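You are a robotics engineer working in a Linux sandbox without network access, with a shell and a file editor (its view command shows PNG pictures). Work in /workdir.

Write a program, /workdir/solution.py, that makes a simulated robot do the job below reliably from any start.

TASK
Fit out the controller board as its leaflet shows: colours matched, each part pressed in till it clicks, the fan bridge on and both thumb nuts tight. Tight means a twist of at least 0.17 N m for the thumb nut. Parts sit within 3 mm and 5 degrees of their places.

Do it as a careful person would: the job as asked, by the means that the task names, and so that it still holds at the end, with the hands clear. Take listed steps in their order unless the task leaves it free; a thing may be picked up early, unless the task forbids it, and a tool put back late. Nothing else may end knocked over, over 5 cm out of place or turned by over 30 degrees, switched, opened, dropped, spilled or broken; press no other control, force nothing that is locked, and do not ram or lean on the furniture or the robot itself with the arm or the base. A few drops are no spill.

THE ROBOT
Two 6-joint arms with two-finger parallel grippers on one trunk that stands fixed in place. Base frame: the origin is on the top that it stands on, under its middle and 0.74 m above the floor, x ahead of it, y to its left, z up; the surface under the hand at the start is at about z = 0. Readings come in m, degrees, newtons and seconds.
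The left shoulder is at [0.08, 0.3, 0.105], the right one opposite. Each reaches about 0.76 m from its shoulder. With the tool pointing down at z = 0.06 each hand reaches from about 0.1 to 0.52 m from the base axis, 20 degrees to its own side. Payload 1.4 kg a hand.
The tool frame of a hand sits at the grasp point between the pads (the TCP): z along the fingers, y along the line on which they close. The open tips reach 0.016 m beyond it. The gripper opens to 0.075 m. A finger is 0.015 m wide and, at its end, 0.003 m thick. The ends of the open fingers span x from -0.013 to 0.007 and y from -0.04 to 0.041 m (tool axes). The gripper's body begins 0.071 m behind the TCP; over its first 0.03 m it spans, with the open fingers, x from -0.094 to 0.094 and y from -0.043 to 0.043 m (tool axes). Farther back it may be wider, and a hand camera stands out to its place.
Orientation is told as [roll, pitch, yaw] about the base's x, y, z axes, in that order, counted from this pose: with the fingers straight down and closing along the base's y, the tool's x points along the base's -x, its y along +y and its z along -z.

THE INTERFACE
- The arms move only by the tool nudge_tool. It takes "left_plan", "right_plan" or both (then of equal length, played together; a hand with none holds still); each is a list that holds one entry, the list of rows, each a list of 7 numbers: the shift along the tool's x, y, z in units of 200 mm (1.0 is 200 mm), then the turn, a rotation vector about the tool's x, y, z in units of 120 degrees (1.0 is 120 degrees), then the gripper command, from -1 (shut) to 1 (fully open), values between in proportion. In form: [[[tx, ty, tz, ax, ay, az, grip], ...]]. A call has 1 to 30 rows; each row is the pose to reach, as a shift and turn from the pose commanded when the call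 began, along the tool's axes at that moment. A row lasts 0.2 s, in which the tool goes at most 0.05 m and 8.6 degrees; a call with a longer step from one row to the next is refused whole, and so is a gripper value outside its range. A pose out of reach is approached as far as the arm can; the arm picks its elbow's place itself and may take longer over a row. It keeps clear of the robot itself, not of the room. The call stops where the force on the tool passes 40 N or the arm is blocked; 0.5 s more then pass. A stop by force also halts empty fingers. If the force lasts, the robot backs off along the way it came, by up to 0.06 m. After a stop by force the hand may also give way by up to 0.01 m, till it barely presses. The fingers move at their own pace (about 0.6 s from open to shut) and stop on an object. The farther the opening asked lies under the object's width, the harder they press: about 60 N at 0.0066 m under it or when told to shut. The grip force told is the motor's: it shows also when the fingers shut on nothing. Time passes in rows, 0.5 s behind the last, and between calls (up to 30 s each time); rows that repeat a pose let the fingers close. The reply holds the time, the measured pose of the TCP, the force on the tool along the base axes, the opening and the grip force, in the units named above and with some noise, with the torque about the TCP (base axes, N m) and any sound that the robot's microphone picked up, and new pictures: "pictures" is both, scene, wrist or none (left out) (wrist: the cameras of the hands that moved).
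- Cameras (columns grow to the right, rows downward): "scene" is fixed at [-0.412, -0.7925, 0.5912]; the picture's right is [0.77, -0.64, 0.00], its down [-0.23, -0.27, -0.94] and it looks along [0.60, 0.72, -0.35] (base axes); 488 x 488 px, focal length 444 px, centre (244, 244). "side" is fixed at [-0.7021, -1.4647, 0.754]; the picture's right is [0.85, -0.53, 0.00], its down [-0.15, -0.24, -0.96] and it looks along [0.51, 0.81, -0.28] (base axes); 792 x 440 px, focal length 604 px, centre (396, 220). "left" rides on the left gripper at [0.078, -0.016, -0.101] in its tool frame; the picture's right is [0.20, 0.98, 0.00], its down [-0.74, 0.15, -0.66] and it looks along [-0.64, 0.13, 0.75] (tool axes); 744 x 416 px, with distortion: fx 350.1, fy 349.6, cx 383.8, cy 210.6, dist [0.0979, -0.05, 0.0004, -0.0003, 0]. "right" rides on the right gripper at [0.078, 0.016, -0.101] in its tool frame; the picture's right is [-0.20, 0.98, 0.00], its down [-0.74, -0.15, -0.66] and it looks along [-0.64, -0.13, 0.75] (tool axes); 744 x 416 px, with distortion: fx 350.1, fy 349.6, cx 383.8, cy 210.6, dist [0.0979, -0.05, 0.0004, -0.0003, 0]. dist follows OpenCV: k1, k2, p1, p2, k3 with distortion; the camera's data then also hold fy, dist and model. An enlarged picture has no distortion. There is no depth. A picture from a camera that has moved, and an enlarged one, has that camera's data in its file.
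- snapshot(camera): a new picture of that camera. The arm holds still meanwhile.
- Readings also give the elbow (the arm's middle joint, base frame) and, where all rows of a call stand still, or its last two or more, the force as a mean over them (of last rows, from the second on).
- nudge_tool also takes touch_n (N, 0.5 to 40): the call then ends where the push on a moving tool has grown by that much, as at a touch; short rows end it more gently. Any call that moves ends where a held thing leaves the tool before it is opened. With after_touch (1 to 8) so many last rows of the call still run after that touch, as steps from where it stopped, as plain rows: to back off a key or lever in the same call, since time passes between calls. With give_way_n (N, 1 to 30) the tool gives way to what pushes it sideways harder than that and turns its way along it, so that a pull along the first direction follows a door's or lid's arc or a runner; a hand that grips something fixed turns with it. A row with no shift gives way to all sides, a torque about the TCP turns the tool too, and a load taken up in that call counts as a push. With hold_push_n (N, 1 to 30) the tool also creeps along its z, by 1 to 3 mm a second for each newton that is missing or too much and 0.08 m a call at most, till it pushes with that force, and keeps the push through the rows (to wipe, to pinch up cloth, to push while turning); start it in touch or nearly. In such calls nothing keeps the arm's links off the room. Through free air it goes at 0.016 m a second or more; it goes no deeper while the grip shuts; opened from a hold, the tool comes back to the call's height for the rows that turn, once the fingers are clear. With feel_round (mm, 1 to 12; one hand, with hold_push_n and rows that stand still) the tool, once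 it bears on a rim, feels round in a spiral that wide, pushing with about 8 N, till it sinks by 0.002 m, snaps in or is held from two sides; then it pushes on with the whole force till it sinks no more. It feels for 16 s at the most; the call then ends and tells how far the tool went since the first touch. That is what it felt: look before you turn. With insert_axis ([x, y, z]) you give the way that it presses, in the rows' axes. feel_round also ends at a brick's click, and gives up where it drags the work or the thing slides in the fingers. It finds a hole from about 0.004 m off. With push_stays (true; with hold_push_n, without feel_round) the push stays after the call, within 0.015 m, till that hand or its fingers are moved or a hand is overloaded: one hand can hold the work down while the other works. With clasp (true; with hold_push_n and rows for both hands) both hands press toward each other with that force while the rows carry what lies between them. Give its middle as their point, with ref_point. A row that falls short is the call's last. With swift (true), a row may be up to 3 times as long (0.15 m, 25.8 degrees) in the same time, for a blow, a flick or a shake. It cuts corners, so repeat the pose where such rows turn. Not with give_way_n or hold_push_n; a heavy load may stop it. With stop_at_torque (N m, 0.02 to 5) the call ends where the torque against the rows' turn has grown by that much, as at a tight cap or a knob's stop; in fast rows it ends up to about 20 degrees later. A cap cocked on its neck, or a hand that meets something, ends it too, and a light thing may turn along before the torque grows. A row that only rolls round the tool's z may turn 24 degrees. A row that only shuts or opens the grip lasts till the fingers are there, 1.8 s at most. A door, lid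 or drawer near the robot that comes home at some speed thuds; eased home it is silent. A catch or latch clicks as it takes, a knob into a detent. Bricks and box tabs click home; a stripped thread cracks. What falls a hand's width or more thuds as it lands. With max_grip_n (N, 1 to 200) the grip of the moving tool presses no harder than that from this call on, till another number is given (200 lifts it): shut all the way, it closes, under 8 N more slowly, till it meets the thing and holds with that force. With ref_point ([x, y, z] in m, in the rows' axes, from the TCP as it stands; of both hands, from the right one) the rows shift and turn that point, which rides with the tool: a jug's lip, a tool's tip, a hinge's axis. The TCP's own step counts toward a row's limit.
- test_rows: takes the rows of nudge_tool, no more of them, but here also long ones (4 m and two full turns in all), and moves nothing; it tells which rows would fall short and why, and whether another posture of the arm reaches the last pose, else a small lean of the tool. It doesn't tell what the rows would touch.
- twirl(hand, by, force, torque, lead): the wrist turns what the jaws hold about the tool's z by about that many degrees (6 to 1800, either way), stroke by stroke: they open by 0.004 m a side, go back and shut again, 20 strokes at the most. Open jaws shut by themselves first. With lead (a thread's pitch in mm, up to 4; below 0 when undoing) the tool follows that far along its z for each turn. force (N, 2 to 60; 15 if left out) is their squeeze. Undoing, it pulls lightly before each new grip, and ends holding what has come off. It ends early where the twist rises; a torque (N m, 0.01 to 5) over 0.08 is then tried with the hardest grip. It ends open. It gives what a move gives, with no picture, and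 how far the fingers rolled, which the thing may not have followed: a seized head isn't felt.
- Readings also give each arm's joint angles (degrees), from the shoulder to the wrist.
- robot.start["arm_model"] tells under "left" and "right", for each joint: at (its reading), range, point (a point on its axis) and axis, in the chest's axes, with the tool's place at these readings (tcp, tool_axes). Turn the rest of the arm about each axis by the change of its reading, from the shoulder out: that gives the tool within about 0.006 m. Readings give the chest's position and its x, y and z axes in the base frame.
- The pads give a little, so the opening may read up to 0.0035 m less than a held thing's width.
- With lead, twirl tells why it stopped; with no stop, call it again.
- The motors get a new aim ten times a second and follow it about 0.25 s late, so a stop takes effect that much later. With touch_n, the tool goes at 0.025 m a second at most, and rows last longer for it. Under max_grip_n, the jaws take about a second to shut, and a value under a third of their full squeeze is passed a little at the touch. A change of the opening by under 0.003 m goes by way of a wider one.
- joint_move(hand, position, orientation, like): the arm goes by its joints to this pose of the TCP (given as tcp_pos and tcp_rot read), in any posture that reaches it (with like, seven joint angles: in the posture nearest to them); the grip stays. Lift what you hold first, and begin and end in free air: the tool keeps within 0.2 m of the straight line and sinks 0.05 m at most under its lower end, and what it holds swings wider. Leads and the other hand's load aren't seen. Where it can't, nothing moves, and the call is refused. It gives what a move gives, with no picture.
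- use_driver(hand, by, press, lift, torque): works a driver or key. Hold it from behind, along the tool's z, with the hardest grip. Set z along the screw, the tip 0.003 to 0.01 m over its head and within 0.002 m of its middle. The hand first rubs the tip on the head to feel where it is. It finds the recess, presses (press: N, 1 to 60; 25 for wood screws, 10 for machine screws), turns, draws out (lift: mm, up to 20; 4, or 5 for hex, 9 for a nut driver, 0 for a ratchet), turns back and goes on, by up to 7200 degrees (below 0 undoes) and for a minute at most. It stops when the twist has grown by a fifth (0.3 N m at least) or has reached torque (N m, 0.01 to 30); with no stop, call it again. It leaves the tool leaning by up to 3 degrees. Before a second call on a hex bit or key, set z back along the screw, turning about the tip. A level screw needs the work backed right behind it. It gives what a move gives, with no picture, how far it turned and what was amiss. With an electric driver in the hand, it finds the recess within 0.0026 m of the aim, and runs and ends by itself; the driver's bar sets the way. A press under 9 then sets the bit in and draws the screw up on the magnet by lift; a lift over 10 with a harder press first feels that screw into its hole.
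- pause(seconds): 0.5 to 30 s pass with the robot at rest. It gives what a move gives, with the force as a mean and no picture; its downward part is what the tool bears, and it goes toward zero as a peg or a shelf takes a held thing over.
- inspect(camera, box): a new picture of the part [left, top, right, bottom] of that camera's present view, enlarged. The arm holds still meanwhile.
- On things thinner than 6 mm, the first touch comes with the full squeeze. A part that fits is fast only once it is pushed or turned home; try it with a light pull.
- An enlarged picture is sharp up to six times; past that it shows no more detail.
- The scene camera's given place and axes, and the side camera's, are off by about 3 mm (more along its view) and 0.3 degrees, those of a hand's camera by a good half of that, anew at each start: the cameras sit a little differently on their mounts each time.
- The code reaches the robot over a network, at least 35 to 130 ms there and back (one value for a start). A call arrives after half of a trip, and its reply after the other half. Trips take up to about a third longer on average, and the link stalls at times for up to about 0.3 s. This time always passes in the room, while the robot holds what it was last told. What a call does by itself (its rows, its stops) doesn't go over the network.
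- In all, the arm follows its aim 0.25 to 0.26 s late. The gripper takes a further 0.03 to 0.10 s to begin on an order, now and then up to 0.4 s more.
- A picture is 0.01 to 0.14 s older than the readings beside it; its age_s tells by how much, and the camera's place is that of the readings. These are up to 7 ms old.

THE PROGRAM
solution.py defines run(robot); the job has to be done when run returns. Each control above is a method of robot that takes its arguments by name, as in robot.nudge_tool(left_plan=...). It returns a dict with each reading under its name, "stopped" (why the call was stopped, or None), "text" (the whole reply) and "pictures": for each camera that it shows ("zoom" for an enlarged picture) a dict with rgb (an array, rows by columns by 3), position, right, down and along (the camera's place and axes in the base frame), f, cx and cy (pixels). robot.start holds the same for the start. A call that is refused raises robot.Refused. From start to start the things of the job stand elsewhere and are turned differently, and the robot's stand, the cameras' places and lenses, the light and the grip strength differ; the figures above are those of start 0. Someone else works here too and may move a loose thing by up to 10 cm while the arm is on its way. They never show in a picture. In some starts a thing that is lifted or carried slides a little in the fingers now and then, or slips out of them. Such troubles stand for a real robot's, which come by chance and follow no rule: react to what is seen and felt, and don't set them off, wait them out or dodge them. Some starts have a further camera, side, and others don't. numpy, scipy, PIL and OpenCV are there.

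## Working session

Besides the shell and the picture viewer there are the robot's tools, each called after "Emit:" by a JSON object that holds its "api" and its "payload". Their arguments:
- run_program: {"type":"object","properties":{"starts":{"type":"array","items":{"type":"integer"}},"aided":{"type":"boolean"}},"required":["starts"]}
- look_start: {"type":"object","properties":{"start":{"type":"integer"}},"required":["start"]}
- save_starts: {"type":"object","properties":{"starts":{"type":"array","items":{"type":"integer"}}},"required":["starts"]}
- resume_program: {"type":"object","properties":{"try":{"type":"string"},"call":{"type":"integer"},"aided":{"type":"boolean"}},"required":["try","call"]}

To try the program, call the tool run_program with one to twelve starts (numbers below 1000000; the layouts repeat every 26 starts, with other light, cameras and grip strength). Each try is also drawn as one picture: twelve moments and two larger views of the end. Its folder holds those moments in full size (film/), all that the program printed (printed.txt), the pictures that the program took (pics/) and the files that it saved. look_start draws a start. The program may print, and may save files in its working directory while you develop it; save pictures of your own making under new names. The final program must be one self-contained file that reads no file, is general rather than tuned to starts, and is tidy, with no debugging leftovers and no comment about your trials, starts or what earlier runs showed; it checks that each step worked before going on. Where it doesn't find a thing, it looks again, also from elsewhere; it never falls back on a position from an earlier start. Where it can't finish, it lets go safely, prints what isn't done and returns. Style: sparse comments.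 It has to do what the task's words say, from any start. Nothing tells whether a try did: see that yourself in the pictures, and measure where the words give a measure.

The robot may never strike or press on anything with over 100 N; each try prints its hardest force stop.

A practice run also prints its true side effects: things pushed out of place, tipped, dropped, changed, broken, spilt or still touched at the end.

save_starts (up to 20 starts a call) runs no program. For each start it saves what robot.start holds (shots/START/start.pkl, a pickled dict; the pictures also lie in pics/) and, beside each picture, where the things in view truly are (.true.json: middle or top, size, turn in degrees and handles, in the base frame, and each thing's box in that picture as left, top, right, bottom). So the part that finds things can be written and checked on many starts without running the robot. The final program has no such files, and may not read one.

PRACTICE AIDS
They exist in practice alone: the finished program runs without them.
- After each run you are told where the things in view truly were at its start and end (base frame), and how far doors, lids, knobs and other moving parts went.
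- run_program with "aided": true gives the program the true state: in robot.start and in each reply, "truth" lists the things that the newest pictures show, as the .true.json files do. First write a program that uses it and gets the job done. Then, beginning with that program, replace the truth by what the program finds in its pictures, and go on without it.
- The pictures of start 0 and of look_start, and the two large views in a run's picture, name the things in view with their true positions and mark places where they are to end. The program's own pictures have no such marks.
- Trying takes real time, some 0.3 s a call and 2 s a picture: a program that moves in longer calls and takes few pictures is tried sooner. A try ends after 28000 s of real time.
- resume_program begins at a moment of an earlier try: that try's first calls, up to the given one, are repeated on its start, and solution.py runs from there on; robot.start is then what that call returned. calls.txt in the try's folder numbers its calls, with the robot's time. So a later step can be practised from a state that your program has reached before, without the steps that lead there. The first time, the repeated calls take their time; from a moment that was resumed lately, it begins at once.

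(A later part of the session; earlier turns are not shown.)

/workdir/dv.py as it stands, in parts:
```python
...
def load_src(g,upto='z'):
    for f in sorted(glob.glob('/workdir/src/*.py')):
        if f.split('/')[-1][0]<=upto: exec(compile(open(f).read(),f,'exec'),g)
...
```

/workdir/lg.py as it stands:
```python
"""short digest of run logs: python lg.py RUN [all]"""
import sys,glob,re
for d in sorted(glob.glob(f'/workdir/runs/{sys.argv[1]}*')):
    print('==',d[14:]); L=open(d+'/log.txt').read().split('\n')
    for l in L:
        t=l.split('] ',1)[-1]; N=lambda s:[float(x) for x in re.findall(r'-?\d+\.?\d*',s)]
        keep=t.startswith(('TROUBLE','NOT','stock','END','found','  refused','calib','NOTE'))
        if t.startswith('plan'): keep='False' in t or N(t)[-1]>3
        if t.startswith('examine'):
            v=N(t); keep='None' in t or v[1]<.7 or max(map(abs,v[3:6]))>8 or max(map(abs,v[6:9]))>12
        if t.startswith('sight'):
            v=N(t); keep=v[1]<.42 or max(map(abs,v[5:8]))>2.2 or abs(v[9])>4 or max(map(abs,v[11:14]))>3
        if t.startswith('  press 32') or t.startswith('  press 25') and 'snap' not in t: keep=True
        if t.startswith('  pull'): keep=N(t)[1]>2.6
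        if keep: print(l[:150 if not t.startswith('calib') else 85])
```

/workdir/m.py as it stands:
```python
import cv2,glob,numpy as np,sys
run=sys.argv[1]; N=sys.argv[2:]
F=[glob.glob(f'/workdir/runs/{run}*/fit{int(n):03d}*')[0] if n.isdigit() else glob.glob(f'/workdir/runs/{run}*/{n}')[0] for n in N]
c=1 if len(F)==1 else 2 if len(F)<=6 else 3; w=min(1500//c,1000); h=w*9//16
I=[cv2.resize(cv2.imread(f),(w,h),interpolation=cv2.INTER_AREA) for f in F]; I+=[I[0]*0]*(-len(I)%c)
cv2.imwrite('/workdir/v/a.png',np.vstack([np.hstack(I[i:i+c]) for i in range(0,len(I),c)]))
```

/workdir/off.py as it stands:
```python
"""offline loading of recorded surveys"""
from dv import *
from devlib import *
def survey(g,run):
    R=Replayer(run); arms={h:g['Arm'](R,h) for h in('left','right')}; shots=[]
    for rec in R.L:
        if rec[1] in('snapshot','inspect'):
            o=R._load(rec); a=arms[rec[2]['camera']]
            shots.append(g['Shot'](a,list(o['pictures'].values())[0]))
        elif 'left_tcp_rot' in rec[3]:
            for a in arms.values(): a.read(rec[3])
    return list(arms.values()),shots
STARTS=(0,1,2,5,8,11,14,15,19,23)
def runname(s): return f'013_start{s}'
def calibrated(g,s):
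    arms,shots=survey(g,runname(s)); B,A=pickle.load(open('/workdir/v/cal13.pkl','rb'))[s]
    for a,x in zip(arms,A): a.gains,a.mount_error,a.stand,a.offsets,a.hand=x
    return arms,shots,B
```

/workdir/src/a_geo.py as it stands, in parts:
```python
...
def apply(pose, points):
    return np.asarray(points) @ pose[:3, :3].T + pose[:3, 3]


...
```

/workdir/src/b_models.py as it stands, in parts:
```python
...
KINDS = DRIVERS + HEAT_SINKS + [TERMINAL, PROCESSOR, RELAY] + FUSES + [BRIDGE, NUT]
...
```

Emit:
{"api": "run_program", "payload": {"starts": [66,52,34,41,71,33]}}

```text
start 66: the program ran to its end; ended at 366 s after 165 calls; force stops 0; side effects: none; picture: runs/027_start66/film.png
truly, at the start (base frame, m): fan bridge middle [0.192, 0.227, 0.007], turned -82.0 degrees; red driver module middle [0.259, 0.447, 0.011], turned 165.0 degrees; red heat sink middle [0.129, 0.31, 0.009], turned 147.0 degrees; blue driver module middle [0.251, 0.563, 0.011], turned 176.0 degrees; blue heat sink middle [0.291, 0.528, 0.009], turned -117.0 degrees; yellow driver module middle [0.451, 0.591, 0.011], turned -106.0 degrees; yellow heat sink middle [0.196, 0.562, 0.009], turned 76.0 degrees; purple driver module middle [0.131, 0.375, 0.011], turned -136.0 degrees; purple heat sink middle [0.49, 0.403, 0.009], turned -1.0 degrees; terminal block middle [0.409, 0.322, 0.011], turned -85.0 degrees; terminal block middle [0.502, 0.046, 0.011], turned -84.0 degrees; terminal block middle [0.185, -0.006, 0.011], turned -58.0 degrees; terminal block middle [0.447, 0.292, 0.011], turned -131.0 degrees; processor module middle [0.44, 0.508, 0.01], turned 12.0 degrees; relay middle [0.454, 0.219, 0.016], turned 105.0 degrees; red fuse middle [0.121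, 0.061, 0.015], turned -127.0 degrees
truly, at the end (base frame, m): fan bridge middle [0.192, 0.227, 0.007], turned -82.0 degrees; red driver module middle [0.367, 0.369, 0.023], turned -90.0 degrees; red heat sink middle [0.372, 0.369, 0.039], turned 90.0 degrees; blue driver module middle [0.251, 0.563, 0.011], turned 176.0 degrees; blue heat sink middle [0.291, 0.528, 0.009], turned -117.0 degrees; yellow driver module middle [0.451, 0.591, 0.011], turned -106.0 degrees; yellow heat sink middle [0.196, 0.562, 0.009], turned 76.0 degrees; purple driver module middle [0.367, 0.231, 0.023], turned -90.0 degrees; purple heat sink middle [0.49, 0.403, 0.009], turned -1.0 degrees; terminal block middle [0.409, 0.322, 0.011], turned -85.0 degrees; terminal block middle [0.502, 0.046, 0.011], turned -84.0 degrees; terminal block middle [0.185, -0.006, 0.011], turned -58.0 degrees; terminal block middle [0.447, 0.292, 0.011], turned -131.0 degrees; processor module middle [0.44, 0.508, 0.01], turned 12.0 degrees; relay middle [0.454, 0.219, 0.016], turned 105.0 degrees; red fuse middle [0.121, 0.061, 0.015], turned -127.0 degrees

start 52: the program ran to its end; ended at 922 s after 357 calls; force stops 0; side effects: none; picture: runs/027_start52/film.png
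truly, at the start (base frame, m): fan bridge middle [0.482, -0.095, 0.007], turned -80.0 degrees; red driver module middle [0.343, 0.108, 0.011], turned 56.0 degrees; red heat sink middle [0.132, -0.008, 0.009], turned 78.0 degrees; blue driver module middle [0.181, -0.225, 0.011], turned 56.0 degrees; yellow driver module middle [0.498, 0.196, 0.011], turned 128.0 degrees; yellow heat sink middle [0.438, 0.126, 0.009], turned 13.0 degrees; purple driver module middle [0.261, 0.064, 0.011], turned 99.0 degrees; purple heat sink middle [0.192, 0.105, 0.009], turned 91.0 degrees; terminal block middle [0.127, -0.086, 0.011], turned -100.0 degrees; terminal block middle [0.229, 0.006, 0.011], turned 126.0 degrees; terminal block middle [0.168, -0.109, 0.011], turned -132.0 degrees; terminal block middle [0.236, -0.247, 0.011], turned -32.0 degrees; processor module middle [0.439, 0.197, 0.01], turned 89.0 degrees; relay middle [0.401, -0.292, 0.016], turned 31.0 degrees; red fuse middle [0.302, -0.242, 0.005], turned 179.0 degrees; blue fuse middle [0.462, -0.305, 0.015], turned 70.0 degrees
truly, at the end (base frame, m): fan bridge middle [0.367, -0.099, 0.057], turned 90.0 degrees; red driver module middle [0.343, 0.108, 0.011], turned 56.0 degrees; red heat sink middle [0.132, -0.008, 0.009], turned 78.0 degrees; blue driver module middle [0.181, -0.225, 0.011], turned 56.0 degrees; yellow driver module middle [0.498, 0.196, 0.011], turned 128.0 degrees; purple driver module middle [0.261, 0.064, 0.011], turned 99.0 degrees; purple heat sink middle [0.192, 0.105, 0.009], turned 91.0 degrees; terminal block middle [0.127, -0.086, 0.011], turned -100.0 degrees; terminal block middle [0.229, 0.006, 0.011], turned 126.0 degrees; terminal block middle [0.168, -0.109, 0.011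], turned -132.0 degrees; terminal block middle [0.236, -0.247, 0.011], turned -32.0 degrees; processor module middle [0.439, 0.197, 0.01], turned 89.0 degrees; relay middle [0.401, -0.292, 0.016], turned 31.0 degrees; red fuse middle [0.261, -0.412, 0.005], turned 21.0 degrees; blue fuse middle [0.462, -0.305, 0.015], turned 70.0 degrees; yellow fuse middle [0.462, -0.233, 0.015], turned -86.0 degrees
Not done: red fuse its place stays unclear

start 34: the program ran to its end; ended at 241 s after 113 calls; force stops 0; side effects: none; picture: runs/027_start34/film.png
truly, at the start (base frame, m): fan bridge middle [0.442, 0.295, 0.007], turned -93.0 degrees; red driver module middle [0.219, 0.572, 0.011], turned -81.0 degrees; red heat sink middle [0.179, 0.322, 0.009], turned 180.0 degrees; blue driver module middle [0.222, 0.267, 0.011], turned -87.0 degrees; blue heat sink middle [0.26, 0.492, 0.009], turned 46.0 degrees; yellow driver module middle [0.138, 0.505, 0.011], turned -88.0 degrees; purple heat sink middle [0.402, 0.548, 0.009], turned -73.0 degrees; terminal block middle [0.432, 0.078, 0.011], turned 35.0 degrees; terminal block middle [0.157, 0.234, 0.011], turned 157.0 degrees; terminal block middle [0.502, 0.033, 0.011], turned 128.0 degrees; terminal block middle [0.415, 0.12, 0.011], turned -120.0 degrees; processor module middle [0.384, 0.445, 0.01], turned -84.0 degrees; relay middle [0.502, 0.386, 0.016], turned -141.0 degrees; red fuse middle [0.359, 0.069, 0.019], turned -112.0 degrees; blue fuse middle [0.382, 0.166, 0.015], turned -146.0 degrees; yellow fuse middle [0.269, -0.019, 0.015], turned 90.0 degrees
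truly, at the end (base frame, m): fan bridge middle [0.442, 0.295, 0.007], turned -93.0 degrees; red heat sink middle [0.179, 0.322, 0.009], turned 180.0 degrees; blue driver module middle [0.222, 0.267, 0.011], turned -87.0 degrees; blue heat sink middle [0.26, 0.492, 0.009], turned 46.0 degrees; purple driver module middle [0.367, 0.231, 0.023], turned -90.0 degrees; purple heat sink middle [0.402, 0.548, 0.009], turned -73.0 degrees; terminal block middle [0.432, 0.078, 0.011], turned 35.0 degrees; terminal block middle [0.157, 0.234, 0.011], turned 157.0 degrees; terminal block middle [0.502, 0.033, 0.011], turned 128.0 degrees; terminal block middle [0.415, 0.12, 0.011], turned -120.0 degrees; processor module middle [0.384, 0.445, 0.01], turned -84.0 degrees; relay middle [0.502, 0.386, 0.016], turned -141.0 degrees; red fuse middle [0.315, 0.262, 0.026], turned -90.0 degrees; blue fuse middle [0.382, 0.166, 0.015], turned -146.0 degrees; yellow fuse middle [0.269, -0.019, 0.015], turned 90.0 degrees; thumb nut middle [0.45, 0.012, 0.007], turned -99.0 degrees

start 41: the program ran to its end; ended at 216 s after 97 calls; force stops 0; side effects: none; picture: runs/027_start41/film.png
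truly, at the start (base frame, m): fan bridge middle [0.447, 0.134, 0.007], turned -92.0 degrees; red driver module middle [0.257, 0.369, 0.011], turned -11.0 degrees; red heat sink middle [0.269, 0.26, 0.009], turned 60.0 degrees; blue driver module middle [0.228, 0.045, 0.011], turned -166.0 degrees; blue heat sink middle [0.398, 0.372, 0.009], turned -87.0 degrees; yellow heat sink middle [0.231, 0.182, 0.009], turned -35.0 degrees; purple driver module middle [0.467, 0.354, 0.011], turned 42.0 degrees; purple heat sink middle [0.341, 0.318, 0.009], turned 154.0 degrees; terminal block middle [0.265, -0.067, 0.011], turned -166.0 degrees; terminal block middle [0.501, 0.147, 0.011], turned 85.0 degrees; terminal block middle [0.193, -0.036, 0.011], turned 54.0 degrees; terminal block middle [0.397, -0.08, 0.011], turned -30.0 degrees; processor module middle [0.365, 0.231, 0.011], turned -163.0 degrees; relay middle [0.385, 0.321, 0.016], turned -105.0 degrees; red fuse middle [0.102, 0.001, 0.015], turned 103.0 degrees; blue fuse middle [0.432, -0.213, 0.015], turned 169.0 degrees
truly, at the end (base frame, m): fan bridge middle [0.447, 0.134, 0.007], turned -92.0 degrees; red driver module middle [0.257, 0.369, 0.011], turned -11.0 degrees; red heat sink middle [0.269, 0.26, 0.009], turned 60.0 degrees; blue driver module middle [0.228, 0.045, 0.011], turned -166.0 degrees; blue heat sink middle [0.398, 0.372, 0.009], turned -87.0 degrees; yellow heat sink middle [0.231, 0.182, 0.009], turned -35.0 degrees; purple driver module middle [0.467, 0.354, 0.011], turned 42.0 degrees; purple heat sink middle [0.341, 0.318, 0.009], turned 154.0 degrees; terminal block middle [0.265, -0.067, 0.011], turned -166.0 degrees; terminal block middle [0.501, 0.147, 0.011], turned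 85.0 degrees; terminal block middle [0.193, -0.036, 0.011], turned 54.0 degrees; terminal block middle [0.397, -0.08, 0.011], turned -30.0 degrees; processor module middle [0.315, 0.166, 0.022], turned -90.0 degrees; relay middle [0.385, 0.321, 0.016], turned -105.0 degrees; red fuse middle [0.102, 0.001, 0.015], turned 103.0 degrees; blue fuse middle [0.432, -0.213, 0.015], turned 169.0 degrees

start 71: the program ran to its end; ended at 359 s after 162 calls; force stops 0; side effects: none; picture: runs/027_start71/film.png
truly, at the start (base frame, m): fan bridge middle [0.46, -0.106, 0.007], turned -93.0 degrees; red driver module middle [0.453, 0.199, 0.011], turned 116.0 degrees; blue driver module middle [0.173, 0.005, 0.011], turned -164.0 degrees; yellow driver module middle [0.492, 0.128, 0.011], turned -69.0 degrees; yellow heat sink middle [0.217, -0.131, 0.009], turned -148.0 degrees; purple driver module middle [0.248, 0.111, 0.011], turned -69.0 degrees; purple heat sink middle [0.273, 0.062, 0.009], turned 141.0 degrees; terminal block middle [0.123, -0.351, 0.011], turned 98.0 degrees; terminal block middle [0.443, -0.267, 0.011], turned -149.0 degrees; terminal block middle [0.287, -0.232, 0.011], turned 86.0 degrees; terminal block middle [0.223, -0.28, 0.011], turned 155.0 degrees; processor module middle [0.443, 0.053, 0.01], turned -81.0 degrees; relay middle [0.416, 0.148, 0.016], turned -124.0 degrees; red fuse middle [0.235, -0.236, 0.015], turned -92.0 degrees; blue fuse middle [0.419, -0.407, 0.015], turned 159.0 degrees; yellow fuse middle [0.254, -0.404, 0.015], turned -111.0 degrees
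truly, at the end (base frame, m): fan bridge middle [0.46, -0.106, 0.007], turned -93.0 degrees; red driver module middle [0.453, 0.199, 0.011], turned 116.0 degrees; blue driver module middle [0.173, 0.005, 0.011], turned -164.0 degrees; yellow heat sink middle [0.217, -0.131, 0.009], turned -148.0 degrees; purple driver module middle [0.248, 0.111, 0.011], turned -69.0 degrees; purple heat sink middle [0.273, 0.062, 0.009], turned 141.0 degrees; terminal block middle [0.271, -0.169, 0.023], turned -90.0 degrees; terminal block middle [0.271, -0.077, 0.023], turned -90.0 degrees; terminal block middle [0.271, -0.031, 0.023], turned -90.0 degrees; terminal block middle [0.271, -0.123, 0.023], turned -90.0 degrees; processor module middle [0.443, 0.053, 0.01], turned -81.0 degrees; relay middle [0.416, 0.148, 0.016], turned -124.0 degrees; red fuse middle [0.235, -0.236, 0.015], turned -92.0 degrees; blue fuse middle [0.419, -0.407, 0.015], turned 159.0 degrees; yellow fuse middle [0.254, -0.404, 0.015], turned -111.0 degrees; thumb nut middle [0.498, -0.27, 0.007], turned -63.0 degrees

start 33: the program ran to its end; ended at 304 s after 153 calls; force stops 0; side effects: none; picture: runs/027_start33/film.png
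truly, at the start (base frame, m): fan bridge middle [0.448, 0.1, 0.007], turned -90.0 degrees; blue driver module middle [0.507, 0.254, 0.011], turned 132.0 degrees; blue heat sink middle [0.415, 0.345, 0.009], turned 78.0 degrees; yellow driver module middle [0.516, 0.081, 0.011], turned -2.0 degrees; yellow heat sink middle [0.287, 0.246, 0.009], turned 46.0 degrees; purple driver module middle [0.17, 0.287, 0.011], turned 163.0 degrees; purple heat sink middle [0.508, 0.191, 0.009], turned -21.0 degrees; terminal block middle [0.501, -0.076, 0.011], turned -166.0 degrees; terminal block middle [0.371, -0.055, 0.011], turned 64.0 degrees; terminal block middle [0.14, 0.062, 0.011], turned 113.0 degrees; terminal block middle [0.435, -0.069, 0.011], turned -81.0 degrees; processor module middle [0.445, 0.268, 0.01], turned -1.0 degrees; relay middle [0.498, -0.02, 0.016], turned -174.0 degrees; red fuse middle [0.181, -0.155, 0.015], turned -16.0 degrees; blue fuse middle [0.099, 0.018, 0.015], turned 124.0 degrees; yellow fuse middle [0.223, 0.093, 0.015], turned -110.0 degrees
truly, at the end (base frame, m): fan bridge middle [0.448, 0.1, 0.007], turned -90.0 degrees; red driver module middle [0.367, 0.169, 0.023], turned -90.0 degrees; blue driver module middle [0.507, 0.254, 0.011], turned 132.0 degrees; blue heat sink middle [0.415, 0.345, 0.009], turned 78.0 degrees; yellow driver module middle [0.516, 0.081, 0.011], turned -2.0 degrees; yellow heat sink middle [0.287, 0.246, 0.009], turned 46.0 degrees; purple driver module middle [0.367, 0.031, 0.023], turned -90.0 degrees; purple heat sink middle [0.508, 0.191, 0.009], turned -21.0 degrees; terminal block middle [0.501, -0.076, 0.011], turned -166.0 degrees; terminal block middle [0.371, -0.055, 0.011], turned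 64.0 degrees; terminal block middle [0.14, 0.062, 0.011], turned 113.0 degrees; terminal block middle [0.435, -0.069, 0.011], turned -81.0 degrees; processor module middle [0.445, 0.268, 0.01], turned -1.0 degrees; relay middle [0.498, -0.02, 0.016], turned -174.0 degrees; red fuse middle [0.181, -0.155, 0.015], turned -16.0 degrees; blue fuse middle [0.099, 0.018, 0.015], turned 124.0 degrees
```

```bash
cd /workdir; python lg.py 027 | cut -c1-170 | head -120; grep -E "twist|stop|pull" runs/027_start52/log.txt | sed -E 's/^\[([0-9]+) [^]]*\] +/\1 /; s/twist ([0-9]+) ([0-9.-]+) .*/t\1:\2/; s/ +/ /g' | tr '\n' ';'
```

```text
== 027_start33
[78 137s 179] calib [10, 9] rms [0.58, 0.7, 1.16, 0.24, 0.28, 0.17] stand [-3.5 -0.  
[78 137s 419] stock [] 20
[82 174s 440]   refused left (0, 0, 1, -5, -10, 3) 5.8
[83 174s 440]   refused left (0, 0, 1, 5, -10, -1) 6.3
[84 174s 440]   refused left (0, 0, 1, -15, -10, 3) 6.6
[85 174s 441]   refused left (0, 0, 1, 15, -10, -1) 6.8
[86 174s 441] plan red driver module left (0, 0, 1, 25, -10, -1) final False cost 6.9
[116 234s 478]   refused left (0, 0, -1, -10, 0, 0) 2.4
[117 234s 478]   refused left (0, 0, -1, -20, 0, 0) 2.9
[118 234s 478]   refused left (0, 0, -1, 0, 0, 0) 3.1
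[119 234s 479]   refused left (0, 0, -1, 0, 0, 0) 3.5
[120 234s 479]   refused left (0, 0, -1, -10, 0, 0) 3.7
[121 234s 479]   refused left (0, 0, -1, -20, 0, 0) 5.1
[121 234s 479] TROUBLE purple driver module Failed('there is no way to grasp it')
[123 236s 481] plan purple driver module left (0, 0, 1, 20, 0, 0) final False cost 3.9
[153 304s 521] END 392 MB 125 cpu s
== 027_start34
[77 140s 169] calib [9, 6] rms [0.71, 0.64, 0.8, 0.22, 0.22, 0.13] stand [-5.5 -0.1 -
[77 140s 410] stock [('red fuse', 0.76, 1.0), ('thumb nut', 0.59, 1.0)] 20
[81 178s 427] plan purple driver module left (0, 0, -1, 20, 0, 0) final True cost 15.4
[113 241s 469] END 406 MB 116 cpu s
== 027_start41
[78 138s 184] calib [10, 10] rms [0.5, 0.61, 0.99, 0.2, 0.23, 0.15] stand [-2.5  0.  
[78 138s 430] stock [('processor module', 0.62, 0.99)] 20
[83 182s 450] examine 1 processor module 0.69 0.69 [ 0.4  0.4 -1.2 -0.1  0.7 -0.3]
[97 216s 471] END 424 MB 122 cpu s
== 027_start52
[79 142s 180] calib [8, 10] rms [0.66, 0.67, 0.77, 0.21, 0.14, 0.18] stand [-4.4  0.3
[79 142s 441] stock [('terminal block', 0.62, 1.0), ('red fuse', 0.78, 0.0), ('blue heat sink', 0.57, 1.0)] 20
[81 174s 454] plan red fuse right (0, 1, -1, 75, 0, 0) final False cost 12.3
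[94 205s 475] TROUBLE red fuse Failed('there is no way to grasp it')
[96 207s 478] TROUBLE red fuse Failed('there is no way to grasp it')
[98 210s 481] TROUBLE red fuse Failed('there is no way to grasp it')
[100 212s 484] TROUBLE red fuse Failed('there is no way to grasp it')
[102 216s 488] TROUBLE red fuse Failed('there is no way to grasp it')
[104 219s 492] TROUBLE red fuse Failed('there is no way to grasp it')
[106 222s 496] TROUBLE red fuse Failed('there is no way to grasp it')
[108 227s 501] TROUBLE red fuse Failed('there is no way to grasp it')
[110 231s 510] plan red fuse right (0, 1, 1, -55, 0, 0) final False cost 5.2
[113 247s 519] plan red fuse right (0, 1, -1, 45, 0, 0) final False cost 6.4
[117 267s 529] examine 14 red fuse 0.68 0.55 [ -35.8  -14.    -1.1   58.1 -166.1   -0.5]
[117 267s 532] plan red fuse right (0, 1, -1, -60, 0, 0) final False cost 7.8
[120 280s 538] examine 15 red fuse 0.9 0.97 [ 35.7  13.    0.8 -58.9 168.4   0. ]
[120 280s 540] plan red fuse right (0, 1, 1, -55, 0, 0) final False cost 5.2
[124 292s 547] TROUBLE red fuse Failed('its place stays unclear')
[125 296s 548] NOT FITTED its place stays unclear
[357 922s 943] END 394 MB 178 cpu s
== 027_start66
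[77 138s 167] calib [9, 6] rms [0.72, 0.85, 0.97, 0.3, 0.22, 0.17] stand [-5.2  0.  -
[77 138s 415] stock [('terminal block', 0.53, 1.0)] 20
[96 210s 454] plan purple driver module left (0, 0, -1, 25, -10, -1) final False cost 9.1
[100 222s 465]   refused left (0, 0, 1, -25, 10, -1) 10.6
[101 222s 465]   refused left (0, 0, 1, -25, 0, -1) 16.1
[102 222s 465] plan purple driver module left (0, 0, -1, 35, -10, -1) final False cost 19.1
[133 300s 515]   refused left (0, 0, -1, 25, 10, -1) 6.8
[134 300s 515]   refused left (0, 0, 1, 25, 10, -1) 6.8
[135 300s 516] plan red heat sink left (0, 0, 1, 35, 10, -1) final False cost 7.2
[165 366s 550] END 389 MB 131 cpu s
== 027_start71
[78 141s 182] calib [9, 10] rms [0.71, 0.49, 1.25, 0.19, 0.39, 0.22] stand [-1.5  0. 
[78 141s 421] stock [('terminal block', 0.69, 1.0), ('terminal block', 0.55, 1.0)] 20
[96 212s 457] examine 4 terminal block 0.94 0.87 [ -0.7   0.1  -0.2  -0.    0.  178.9]
[130 284s 505]   refused right (0, 0, 1, -5, 20, 3) 5.6
[131 284s 505] plan terminal block right (0, 0, 1, 15, 20, 3) final False cost 5.6
[162 359s 545] END 394 MB 128 cpu s
152 pull 11 1.5636;163 t24:0.08;165 t23:0.01;173 t24:0.05;175 t23:0.08;183 t24:0.07;185 t23:0.07;193 t24:0.09;195 t23:0.06;203 t24:0.11;205 t23:0.04;213 t24:0.11;215 t23:0.07;223 t24:0.02;225 t23:0.09;233 t24:0.06;235 t23:0.08;243 t24:0.09;245 t23:0.11;253 stop stopped in row 6 (right hand): the torque grew by the amount [ 1.5 -0.2 0.7];260 t3:0.21;261 t3:0.26;262 t3:0.36;263 t3:0.33;264 t3:0.5;280 pull 37 0.8147;287 t24:0.05;288 t24:0.07;294 t24:0.07;295 t24:0.1;301 t24:0.05;302 t24:0.07;308 t24:0.06;309 t24:0.06;315 t24:0.09;316 t24:0.07;322 t24:0.04;323 t24:0.1;329 t24:0.05;330 t24:0.06;336 t24:0.07;337 t24:0.07;343 t24:0.13;344 stop stopped in row 7 (right hand): the torque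 grew by the amount [-1.8 1.4 0.9];351 t3:0.3;352 t3:0.39;
```

```bash
cd /workdir && sed -n 1,50p runs/027_start52/log.txt | cut -c1-200; python m.py 027_start52 1 2 3 4 11 12 13 14 15
```

```text
[79 142s 180] calib [8, 10] rms [0.66, 0.67, 0.77, 0.21, 0.14, 0.18] stand [-4.4  0.3 -0.4] [array([-1.9,  0.1, -0.3, -2.2,  0. , -2.3]), array([-2.2,  0.4, -0.5,  2.4,  0.4,  2.5])] [array([-0.2, -0.
[79 142s 441] stock [('terminal block', 0.62, 1.0), ('red fuse', 0.78, 0.0), ('blue heat sink', 0.57, 1.0)] 20
[79 142s 441] CHECKPOINT 14 call 79
[81 174s 453] examine 1 red fuse 0.86 0.95 [-1.  -0.2  1.1 -0.9 -6.3  0. ]
[81 174s 454] plan red fuse right (0, 1, -1, 75, 0, 0) final False cost 12.3
[83 181s 459] examine 2 red fuse 0.8 0.82 [ 0.7  1.3 -2.2  0.9  6.2  0.1]
[85 188s 462] picked [0.6 0.8 0.6] gap 0.0278 w 0.0288
[88 196s 468] sight 3 0.79 144 0.0 0 inhand [-0.2 -0.3 -0.6 -0.1 -0.3 -0.2] host [0. 0. 0. 0. 0. 0.]
[94 205s 475] examine 4 red fuse 0.89 0.97 [-1.1  0.1 -0.1  0.4 -3.7 -1. ]
[94 205s 475] TROUBLE red fuse Failed('there is no way to grasp it')
[96 207s 478] examine 5 red fuse 0.89 0.95 [ 0.  -0.1  0.1 -0.1 -0.2 -0.1]
[96 207s 478] TROUBLE red fuse Failed('there is no way to grasp it')
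[98 210s 481] examine 6 red fuse 0.89 0.94 [ 0.  -0.1 -0.   0.1 -0.2 -0. ]
[98 210s 481] TROUBLE red fuse Failed('there is no way to grasp it')
[100 212s 484] examine 7 red fuse 0.89 0.96 [ 0.  -0.   0.  -0.1  0.2 -0. ]
[100 212s 484] TROUBLE red fuse Failed('there is no way to grasp it')
[102 216s 488] examine 8 red fuse 0.89 0.96 [-0.  -0.  -0.1  0.1 -0.2 -0. ]
[102 216s 488] TROUBLE red fuse Failed('there is no way to grasp it')
[104 219s 492] examine 9 red fuse 0.89 0.95 [-0.  -0.4 -0.2 -0.1  0.1 -0.1]
[104 219s 492] TROUBLE red fuse Failed('there is no way to grasp it')
[106 222s 496] examine 10 red fuse 0.89 0.96 [-0.   0.   0.   0.   0.1  0. ]
[106 222s 496] TROUBLE red fuse Failed('there is no way to grasp it')
[108 227s 501] examine 11 red fuse 0.89 0.96 [ 0.   0.   0.   0.  -0.2 -0. ]
[108 227s 501] TROUBLE red fuse Failed('there is no way to grasp it')
[110 231s 507] examine 12 red fuse 0.89 0.94 [-0.4 -0.1  0.2 -0.2  4.1  0.6]
[110 231s 510] plan red fuse right (0, 1, 1, -55, 0, 0) final False cost 5.2
[113 247s 517] examine 13 red fuse 0.9 0.98 [ 0.   1.5  0.7  1.1 -2.2 -0.2]
[113 247s 519] plan red fuse right (0, 1, -1, 45, 0, 0) final False cost 6.4
[117 267s 529] examine 14 red fuse 0.68 0.55 [ -35.8  -14.    -1.1   58.1 -166.1   -0.5]
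[117 267s 532] plan red fuse right (0, 1, -1, -60, 0, 0) final False cost 7.8
[120 280s 538] examine 15 red fuse 0.9 0.97 [ 35.7  13.    0.8 -58.9 168.4   0. ]
[120 280s 540] plan red fuse right (0, 1, 1, -55, 0, 0) final False cost 5.2
[124 292s 547] examine 16 red fuse 0.89 0.98 [-0.   0.6  0.2  0.6 -2.6 -0.1]
[124 292s 547] TROUBLE red fuse Failed('its place stays unclear')
[125 296s 548] NOT FITTED its place stays unclear
[125 296s 548] CHECKPOINT 17 call 125
[125 296s 549] plan fan bridge right (0, 1, 1, 0, 0, 0) final True cost 0.1
[128 304s 553] examine 17 fan bridge 0.95 0.95 [ 1.1 -0.7 -0.2  0.  -0.1  0.2]
[130 309s 555] picked [1.  0.6 0.5] gap 0.0393 w 0.0397
[134 322s 564] sight 18 0.88 382 0.77 801 inhand [ 0.9 -1.   0.1 -0.2  0.4  0.1] host [ 0.8 -0.4  0.3 -0.   0.  -0. ]
[135 327s 568] entered [ 0.   0.1 -0.2  0.3 -0.   0.1] [1.7, 1.5, 1.1] False
[137 328s 570] sight 19 0.89 376 0.75 782 inhand [ 0.2 -0.2 -0.2  0.1  0.   0. ] host [ 0.8  0.1  0.3 -0.   0.1  0.1]
[137 328s 570]   home [-0.3 -0.2 -0.2  0.2 -0.   0. ]
[140 332s 572] CHECKPOINT 18 call 140
[140 332s 572] plan thumb nut right (0, 0, 1, 0, 0, 0) final True cost 2.4
[142 338s 576] examine 20 thumb nut 0.79 0.97 [ 0.3 -0.7 -0.2 -0.   0.  -6.6]
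[144 343s 578] picked [ 0.8  0.2 -0.6] gap 0.0237 w 0.0245
[148 354s 589] sight 21 0.63 68 0.78 405 inhand [-0.2  0.1 -0.1 -0.   0.4 -0. ] host [-0.1  0.8  0.4  0.1 -0.1  0.1]
[149 359s 593] entered [ 0.5  0.2  1.7  0.1 -0.2 -0. ] [1.7, 1.5, 1.9] False
[152 365s 598]   pull 11 1.5636
```

View /workdir/v/a.png

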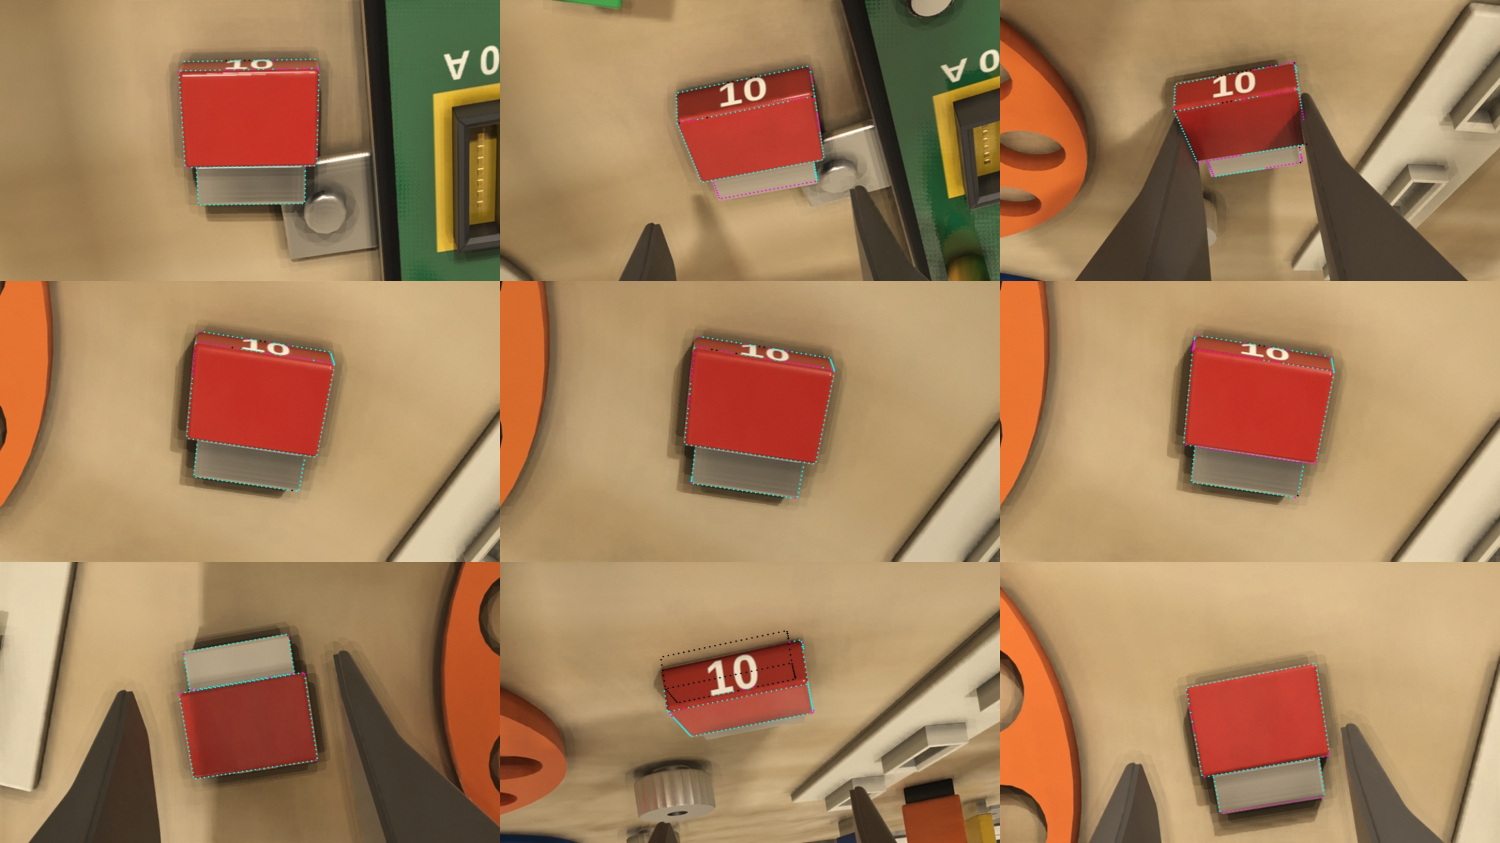

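```bash
cd /workdir && cat t26.py; python - <<'E'
import pickle,numpy as np
from off import *
load_src(globals(),'j'); K={k.name:k for k in KINDS}
f=open('runs/027_start52/examines.pkl','rb')
for i in range(16):
    d=pickle.load(f); P=d['found']; k=K[d['kind']]
    print(d['i'],(apply(P,k.shape.corners)[:,2].min()*1e3).round(1),P[2,:3].round(2))
E
for r in 021 022 026 027; do python lg.py $r | grep -E "==|sight" | cut -c1-150; done
```

```text
"""offline examine on recorded zooms: t26.py RUN CK 'kind' n..."""
from off import *
import sys,os
def job_at(run,ck,g):
    load_src(g); exec(open('/workdir/dev.py').read(),g); g['dev']=lambda *a:None
    R=Replayer(run); job,_=g['restore'](R,f'{R.d}/ck{ck:02d}.pkl'); return R,job
def shot_at(R,job,n,g):
    i=[r[0] for r in R.L].index(n); rec=R.L[i]; arm=[a for a in job.arms if a.side==rec[2]['camera']][0]
    arm.read([r for r in R.L[:i] if 'left_tcp_rot' in r[3]][-1][3]); return g['Shot'](arm,list(R._load(rec)['pictures'].values())[0])
if __name__=='__main__':
    R,job=job_at(sys.argv[1],int(sys.argv[2]),globals()); part=[p for p in job.parts if p.kind.name==sys.argv[3]][0]; ims=[]
    for n in map(int,sys.argv[4:]):
        shot=shot_at(R,job,n,globals()); others=shot.gripper()+job.bodies(part); v=shot.view(); t=time.time()
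        m=recognise([v],part.kind,part.middle,part.kind.rests,others,part.pose if os.environ.get("F") else None)
        F=Fit([v],part.kind.shape,m.pose,[1e-5]*6,others,spans=(.7,)); F2=Fit([v],part.kind.shape,part.pose,LEANING,others,spans=(4,3,2,1,.7))
        print(n,round(m.merit,2),round(F.quality,2),m.middle/MM,m.pose[:3,2],'prior q',round(F2.quality,2),round(time.time()-t,1)); ims.append(draw(v,[F],2,370))
    ims+=[ims[0]*0]*(-len(ims)%4); cv2.imwrite('/workdir/v/a.png',np.vstack([np.hstack(ims[i:i+4]) for i in range(0,len(ims),4)]))
1 -1.4 [-0.99 -0.   -0.11]
2 -0.4 [-1. -0. -0.]
4 -2.2 [-1.    0.02 -0.06]
5 -2.2 [-1.    0.02 -0.07]
6 -2.3 [-1.    0.02 -0.07]
7 -2.2 [-1.    0.02 -0.07]
8 -2.4 [-1.    0.02 -0.07]
9 -2.6 [-1.    0.02 -0.07]
10 -2.5 [-1.    0.02 -0.07]
11 -2.6 [-1.    0.02 -0.07]
12 -0.2 [-1. -0. -0.]
13 -0.7 [-1.   -0.01 -0.04]
14 -1.3 [-1.    0.   -0.03]
15 0.3 [-1.  0.  0.]
16 -1.0 [-1.    0.01 -0.05]
17 -0.0 [-0.  0.  1.]
== 021_start28
[1392 1370s 958] sight 77 0.66 108 0.86 1091 inhand [-4.3 -0.1  7.2 -0.1  6.7  0. ] host [ 1.2 -0.1 -0.  -0.1  0.1 -0.1]
[1399 1381s 966] sight 78 0.69 96 0.84 825 inhand [ 1.6 -0.2 -3.6 -0.1 -5.9  0.2] host [ 1.1  0.1 -0.8 -0.1  0.2 -0.2]
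== 022_start26
[209 447s 407] sight 24 0.35 104 0.89 768 inhand [ 0.4  0.1  0.3  0.  -0.4  0. ] host [ 0.4 -0.8  2.  -0.1 -0.1 -0. ]
== 022_start27
[212 451s 413] sight 26 0.53 109 0.78 714 inhand [-0.8 -1.1  2.2 -0.3 -7.9 -0.5] host [ 0.5 -0.   0.7 -0.2 -0.1  0. ]
[414 873s 690] sight 59 0.36 57 0.0 0 inhand [ 0.1 -0.8 -0.6 -0.4 -0.2 -0.2] host [0. 0. 0. 0. 0. 0.]
== 022_start40
== 022_start45
[181 410s 374] sight 19 0.3 86 0.91 902 inhand [ 0.4 -0.2  0.3 -0.  -0.1 -0.1] host [ 0.2 -0.4  0.6 -0.2 -0.1  0. ]
[185 418s 381] sight 20 0.33 81 0.91 822 inhand [ 0.1 -0.  -0.1  0.   0.1 -0. ] host [ 0.1  0.3  0.2 -0.2 -0.1  0.1]
== 026_start52
[217 484s 486] sight 26 0.33 124 0.91 783 inhand [ 0.6 -0.3  0.8 -0.1 -0.2  0. ] host [ 0.4 -0.6  1.1 -0.  -0.1 -0.1]
== 026_start58
[188 400s 431] sight 21 0.3 106 0.91 736 inhand [ 0.4  0.2  0.3  0.  -0.3  0. ] host [-1.5 -0.7  0.6 -0.1 -0.2 -0. ]
== 026_start61
[400 869s 787] sight 61 0.4 43 0.95 149 inhand [-0.5 -0.1 -0.3 -0.   0.1  0. ] host [ 0.3  1.4 -0.7 -0.  -0.  -0.1]
== 026_start66
== 027_start33
== 027_start34
== 027_start41
== 027_start52
== 027_start66
== 027_start71
```

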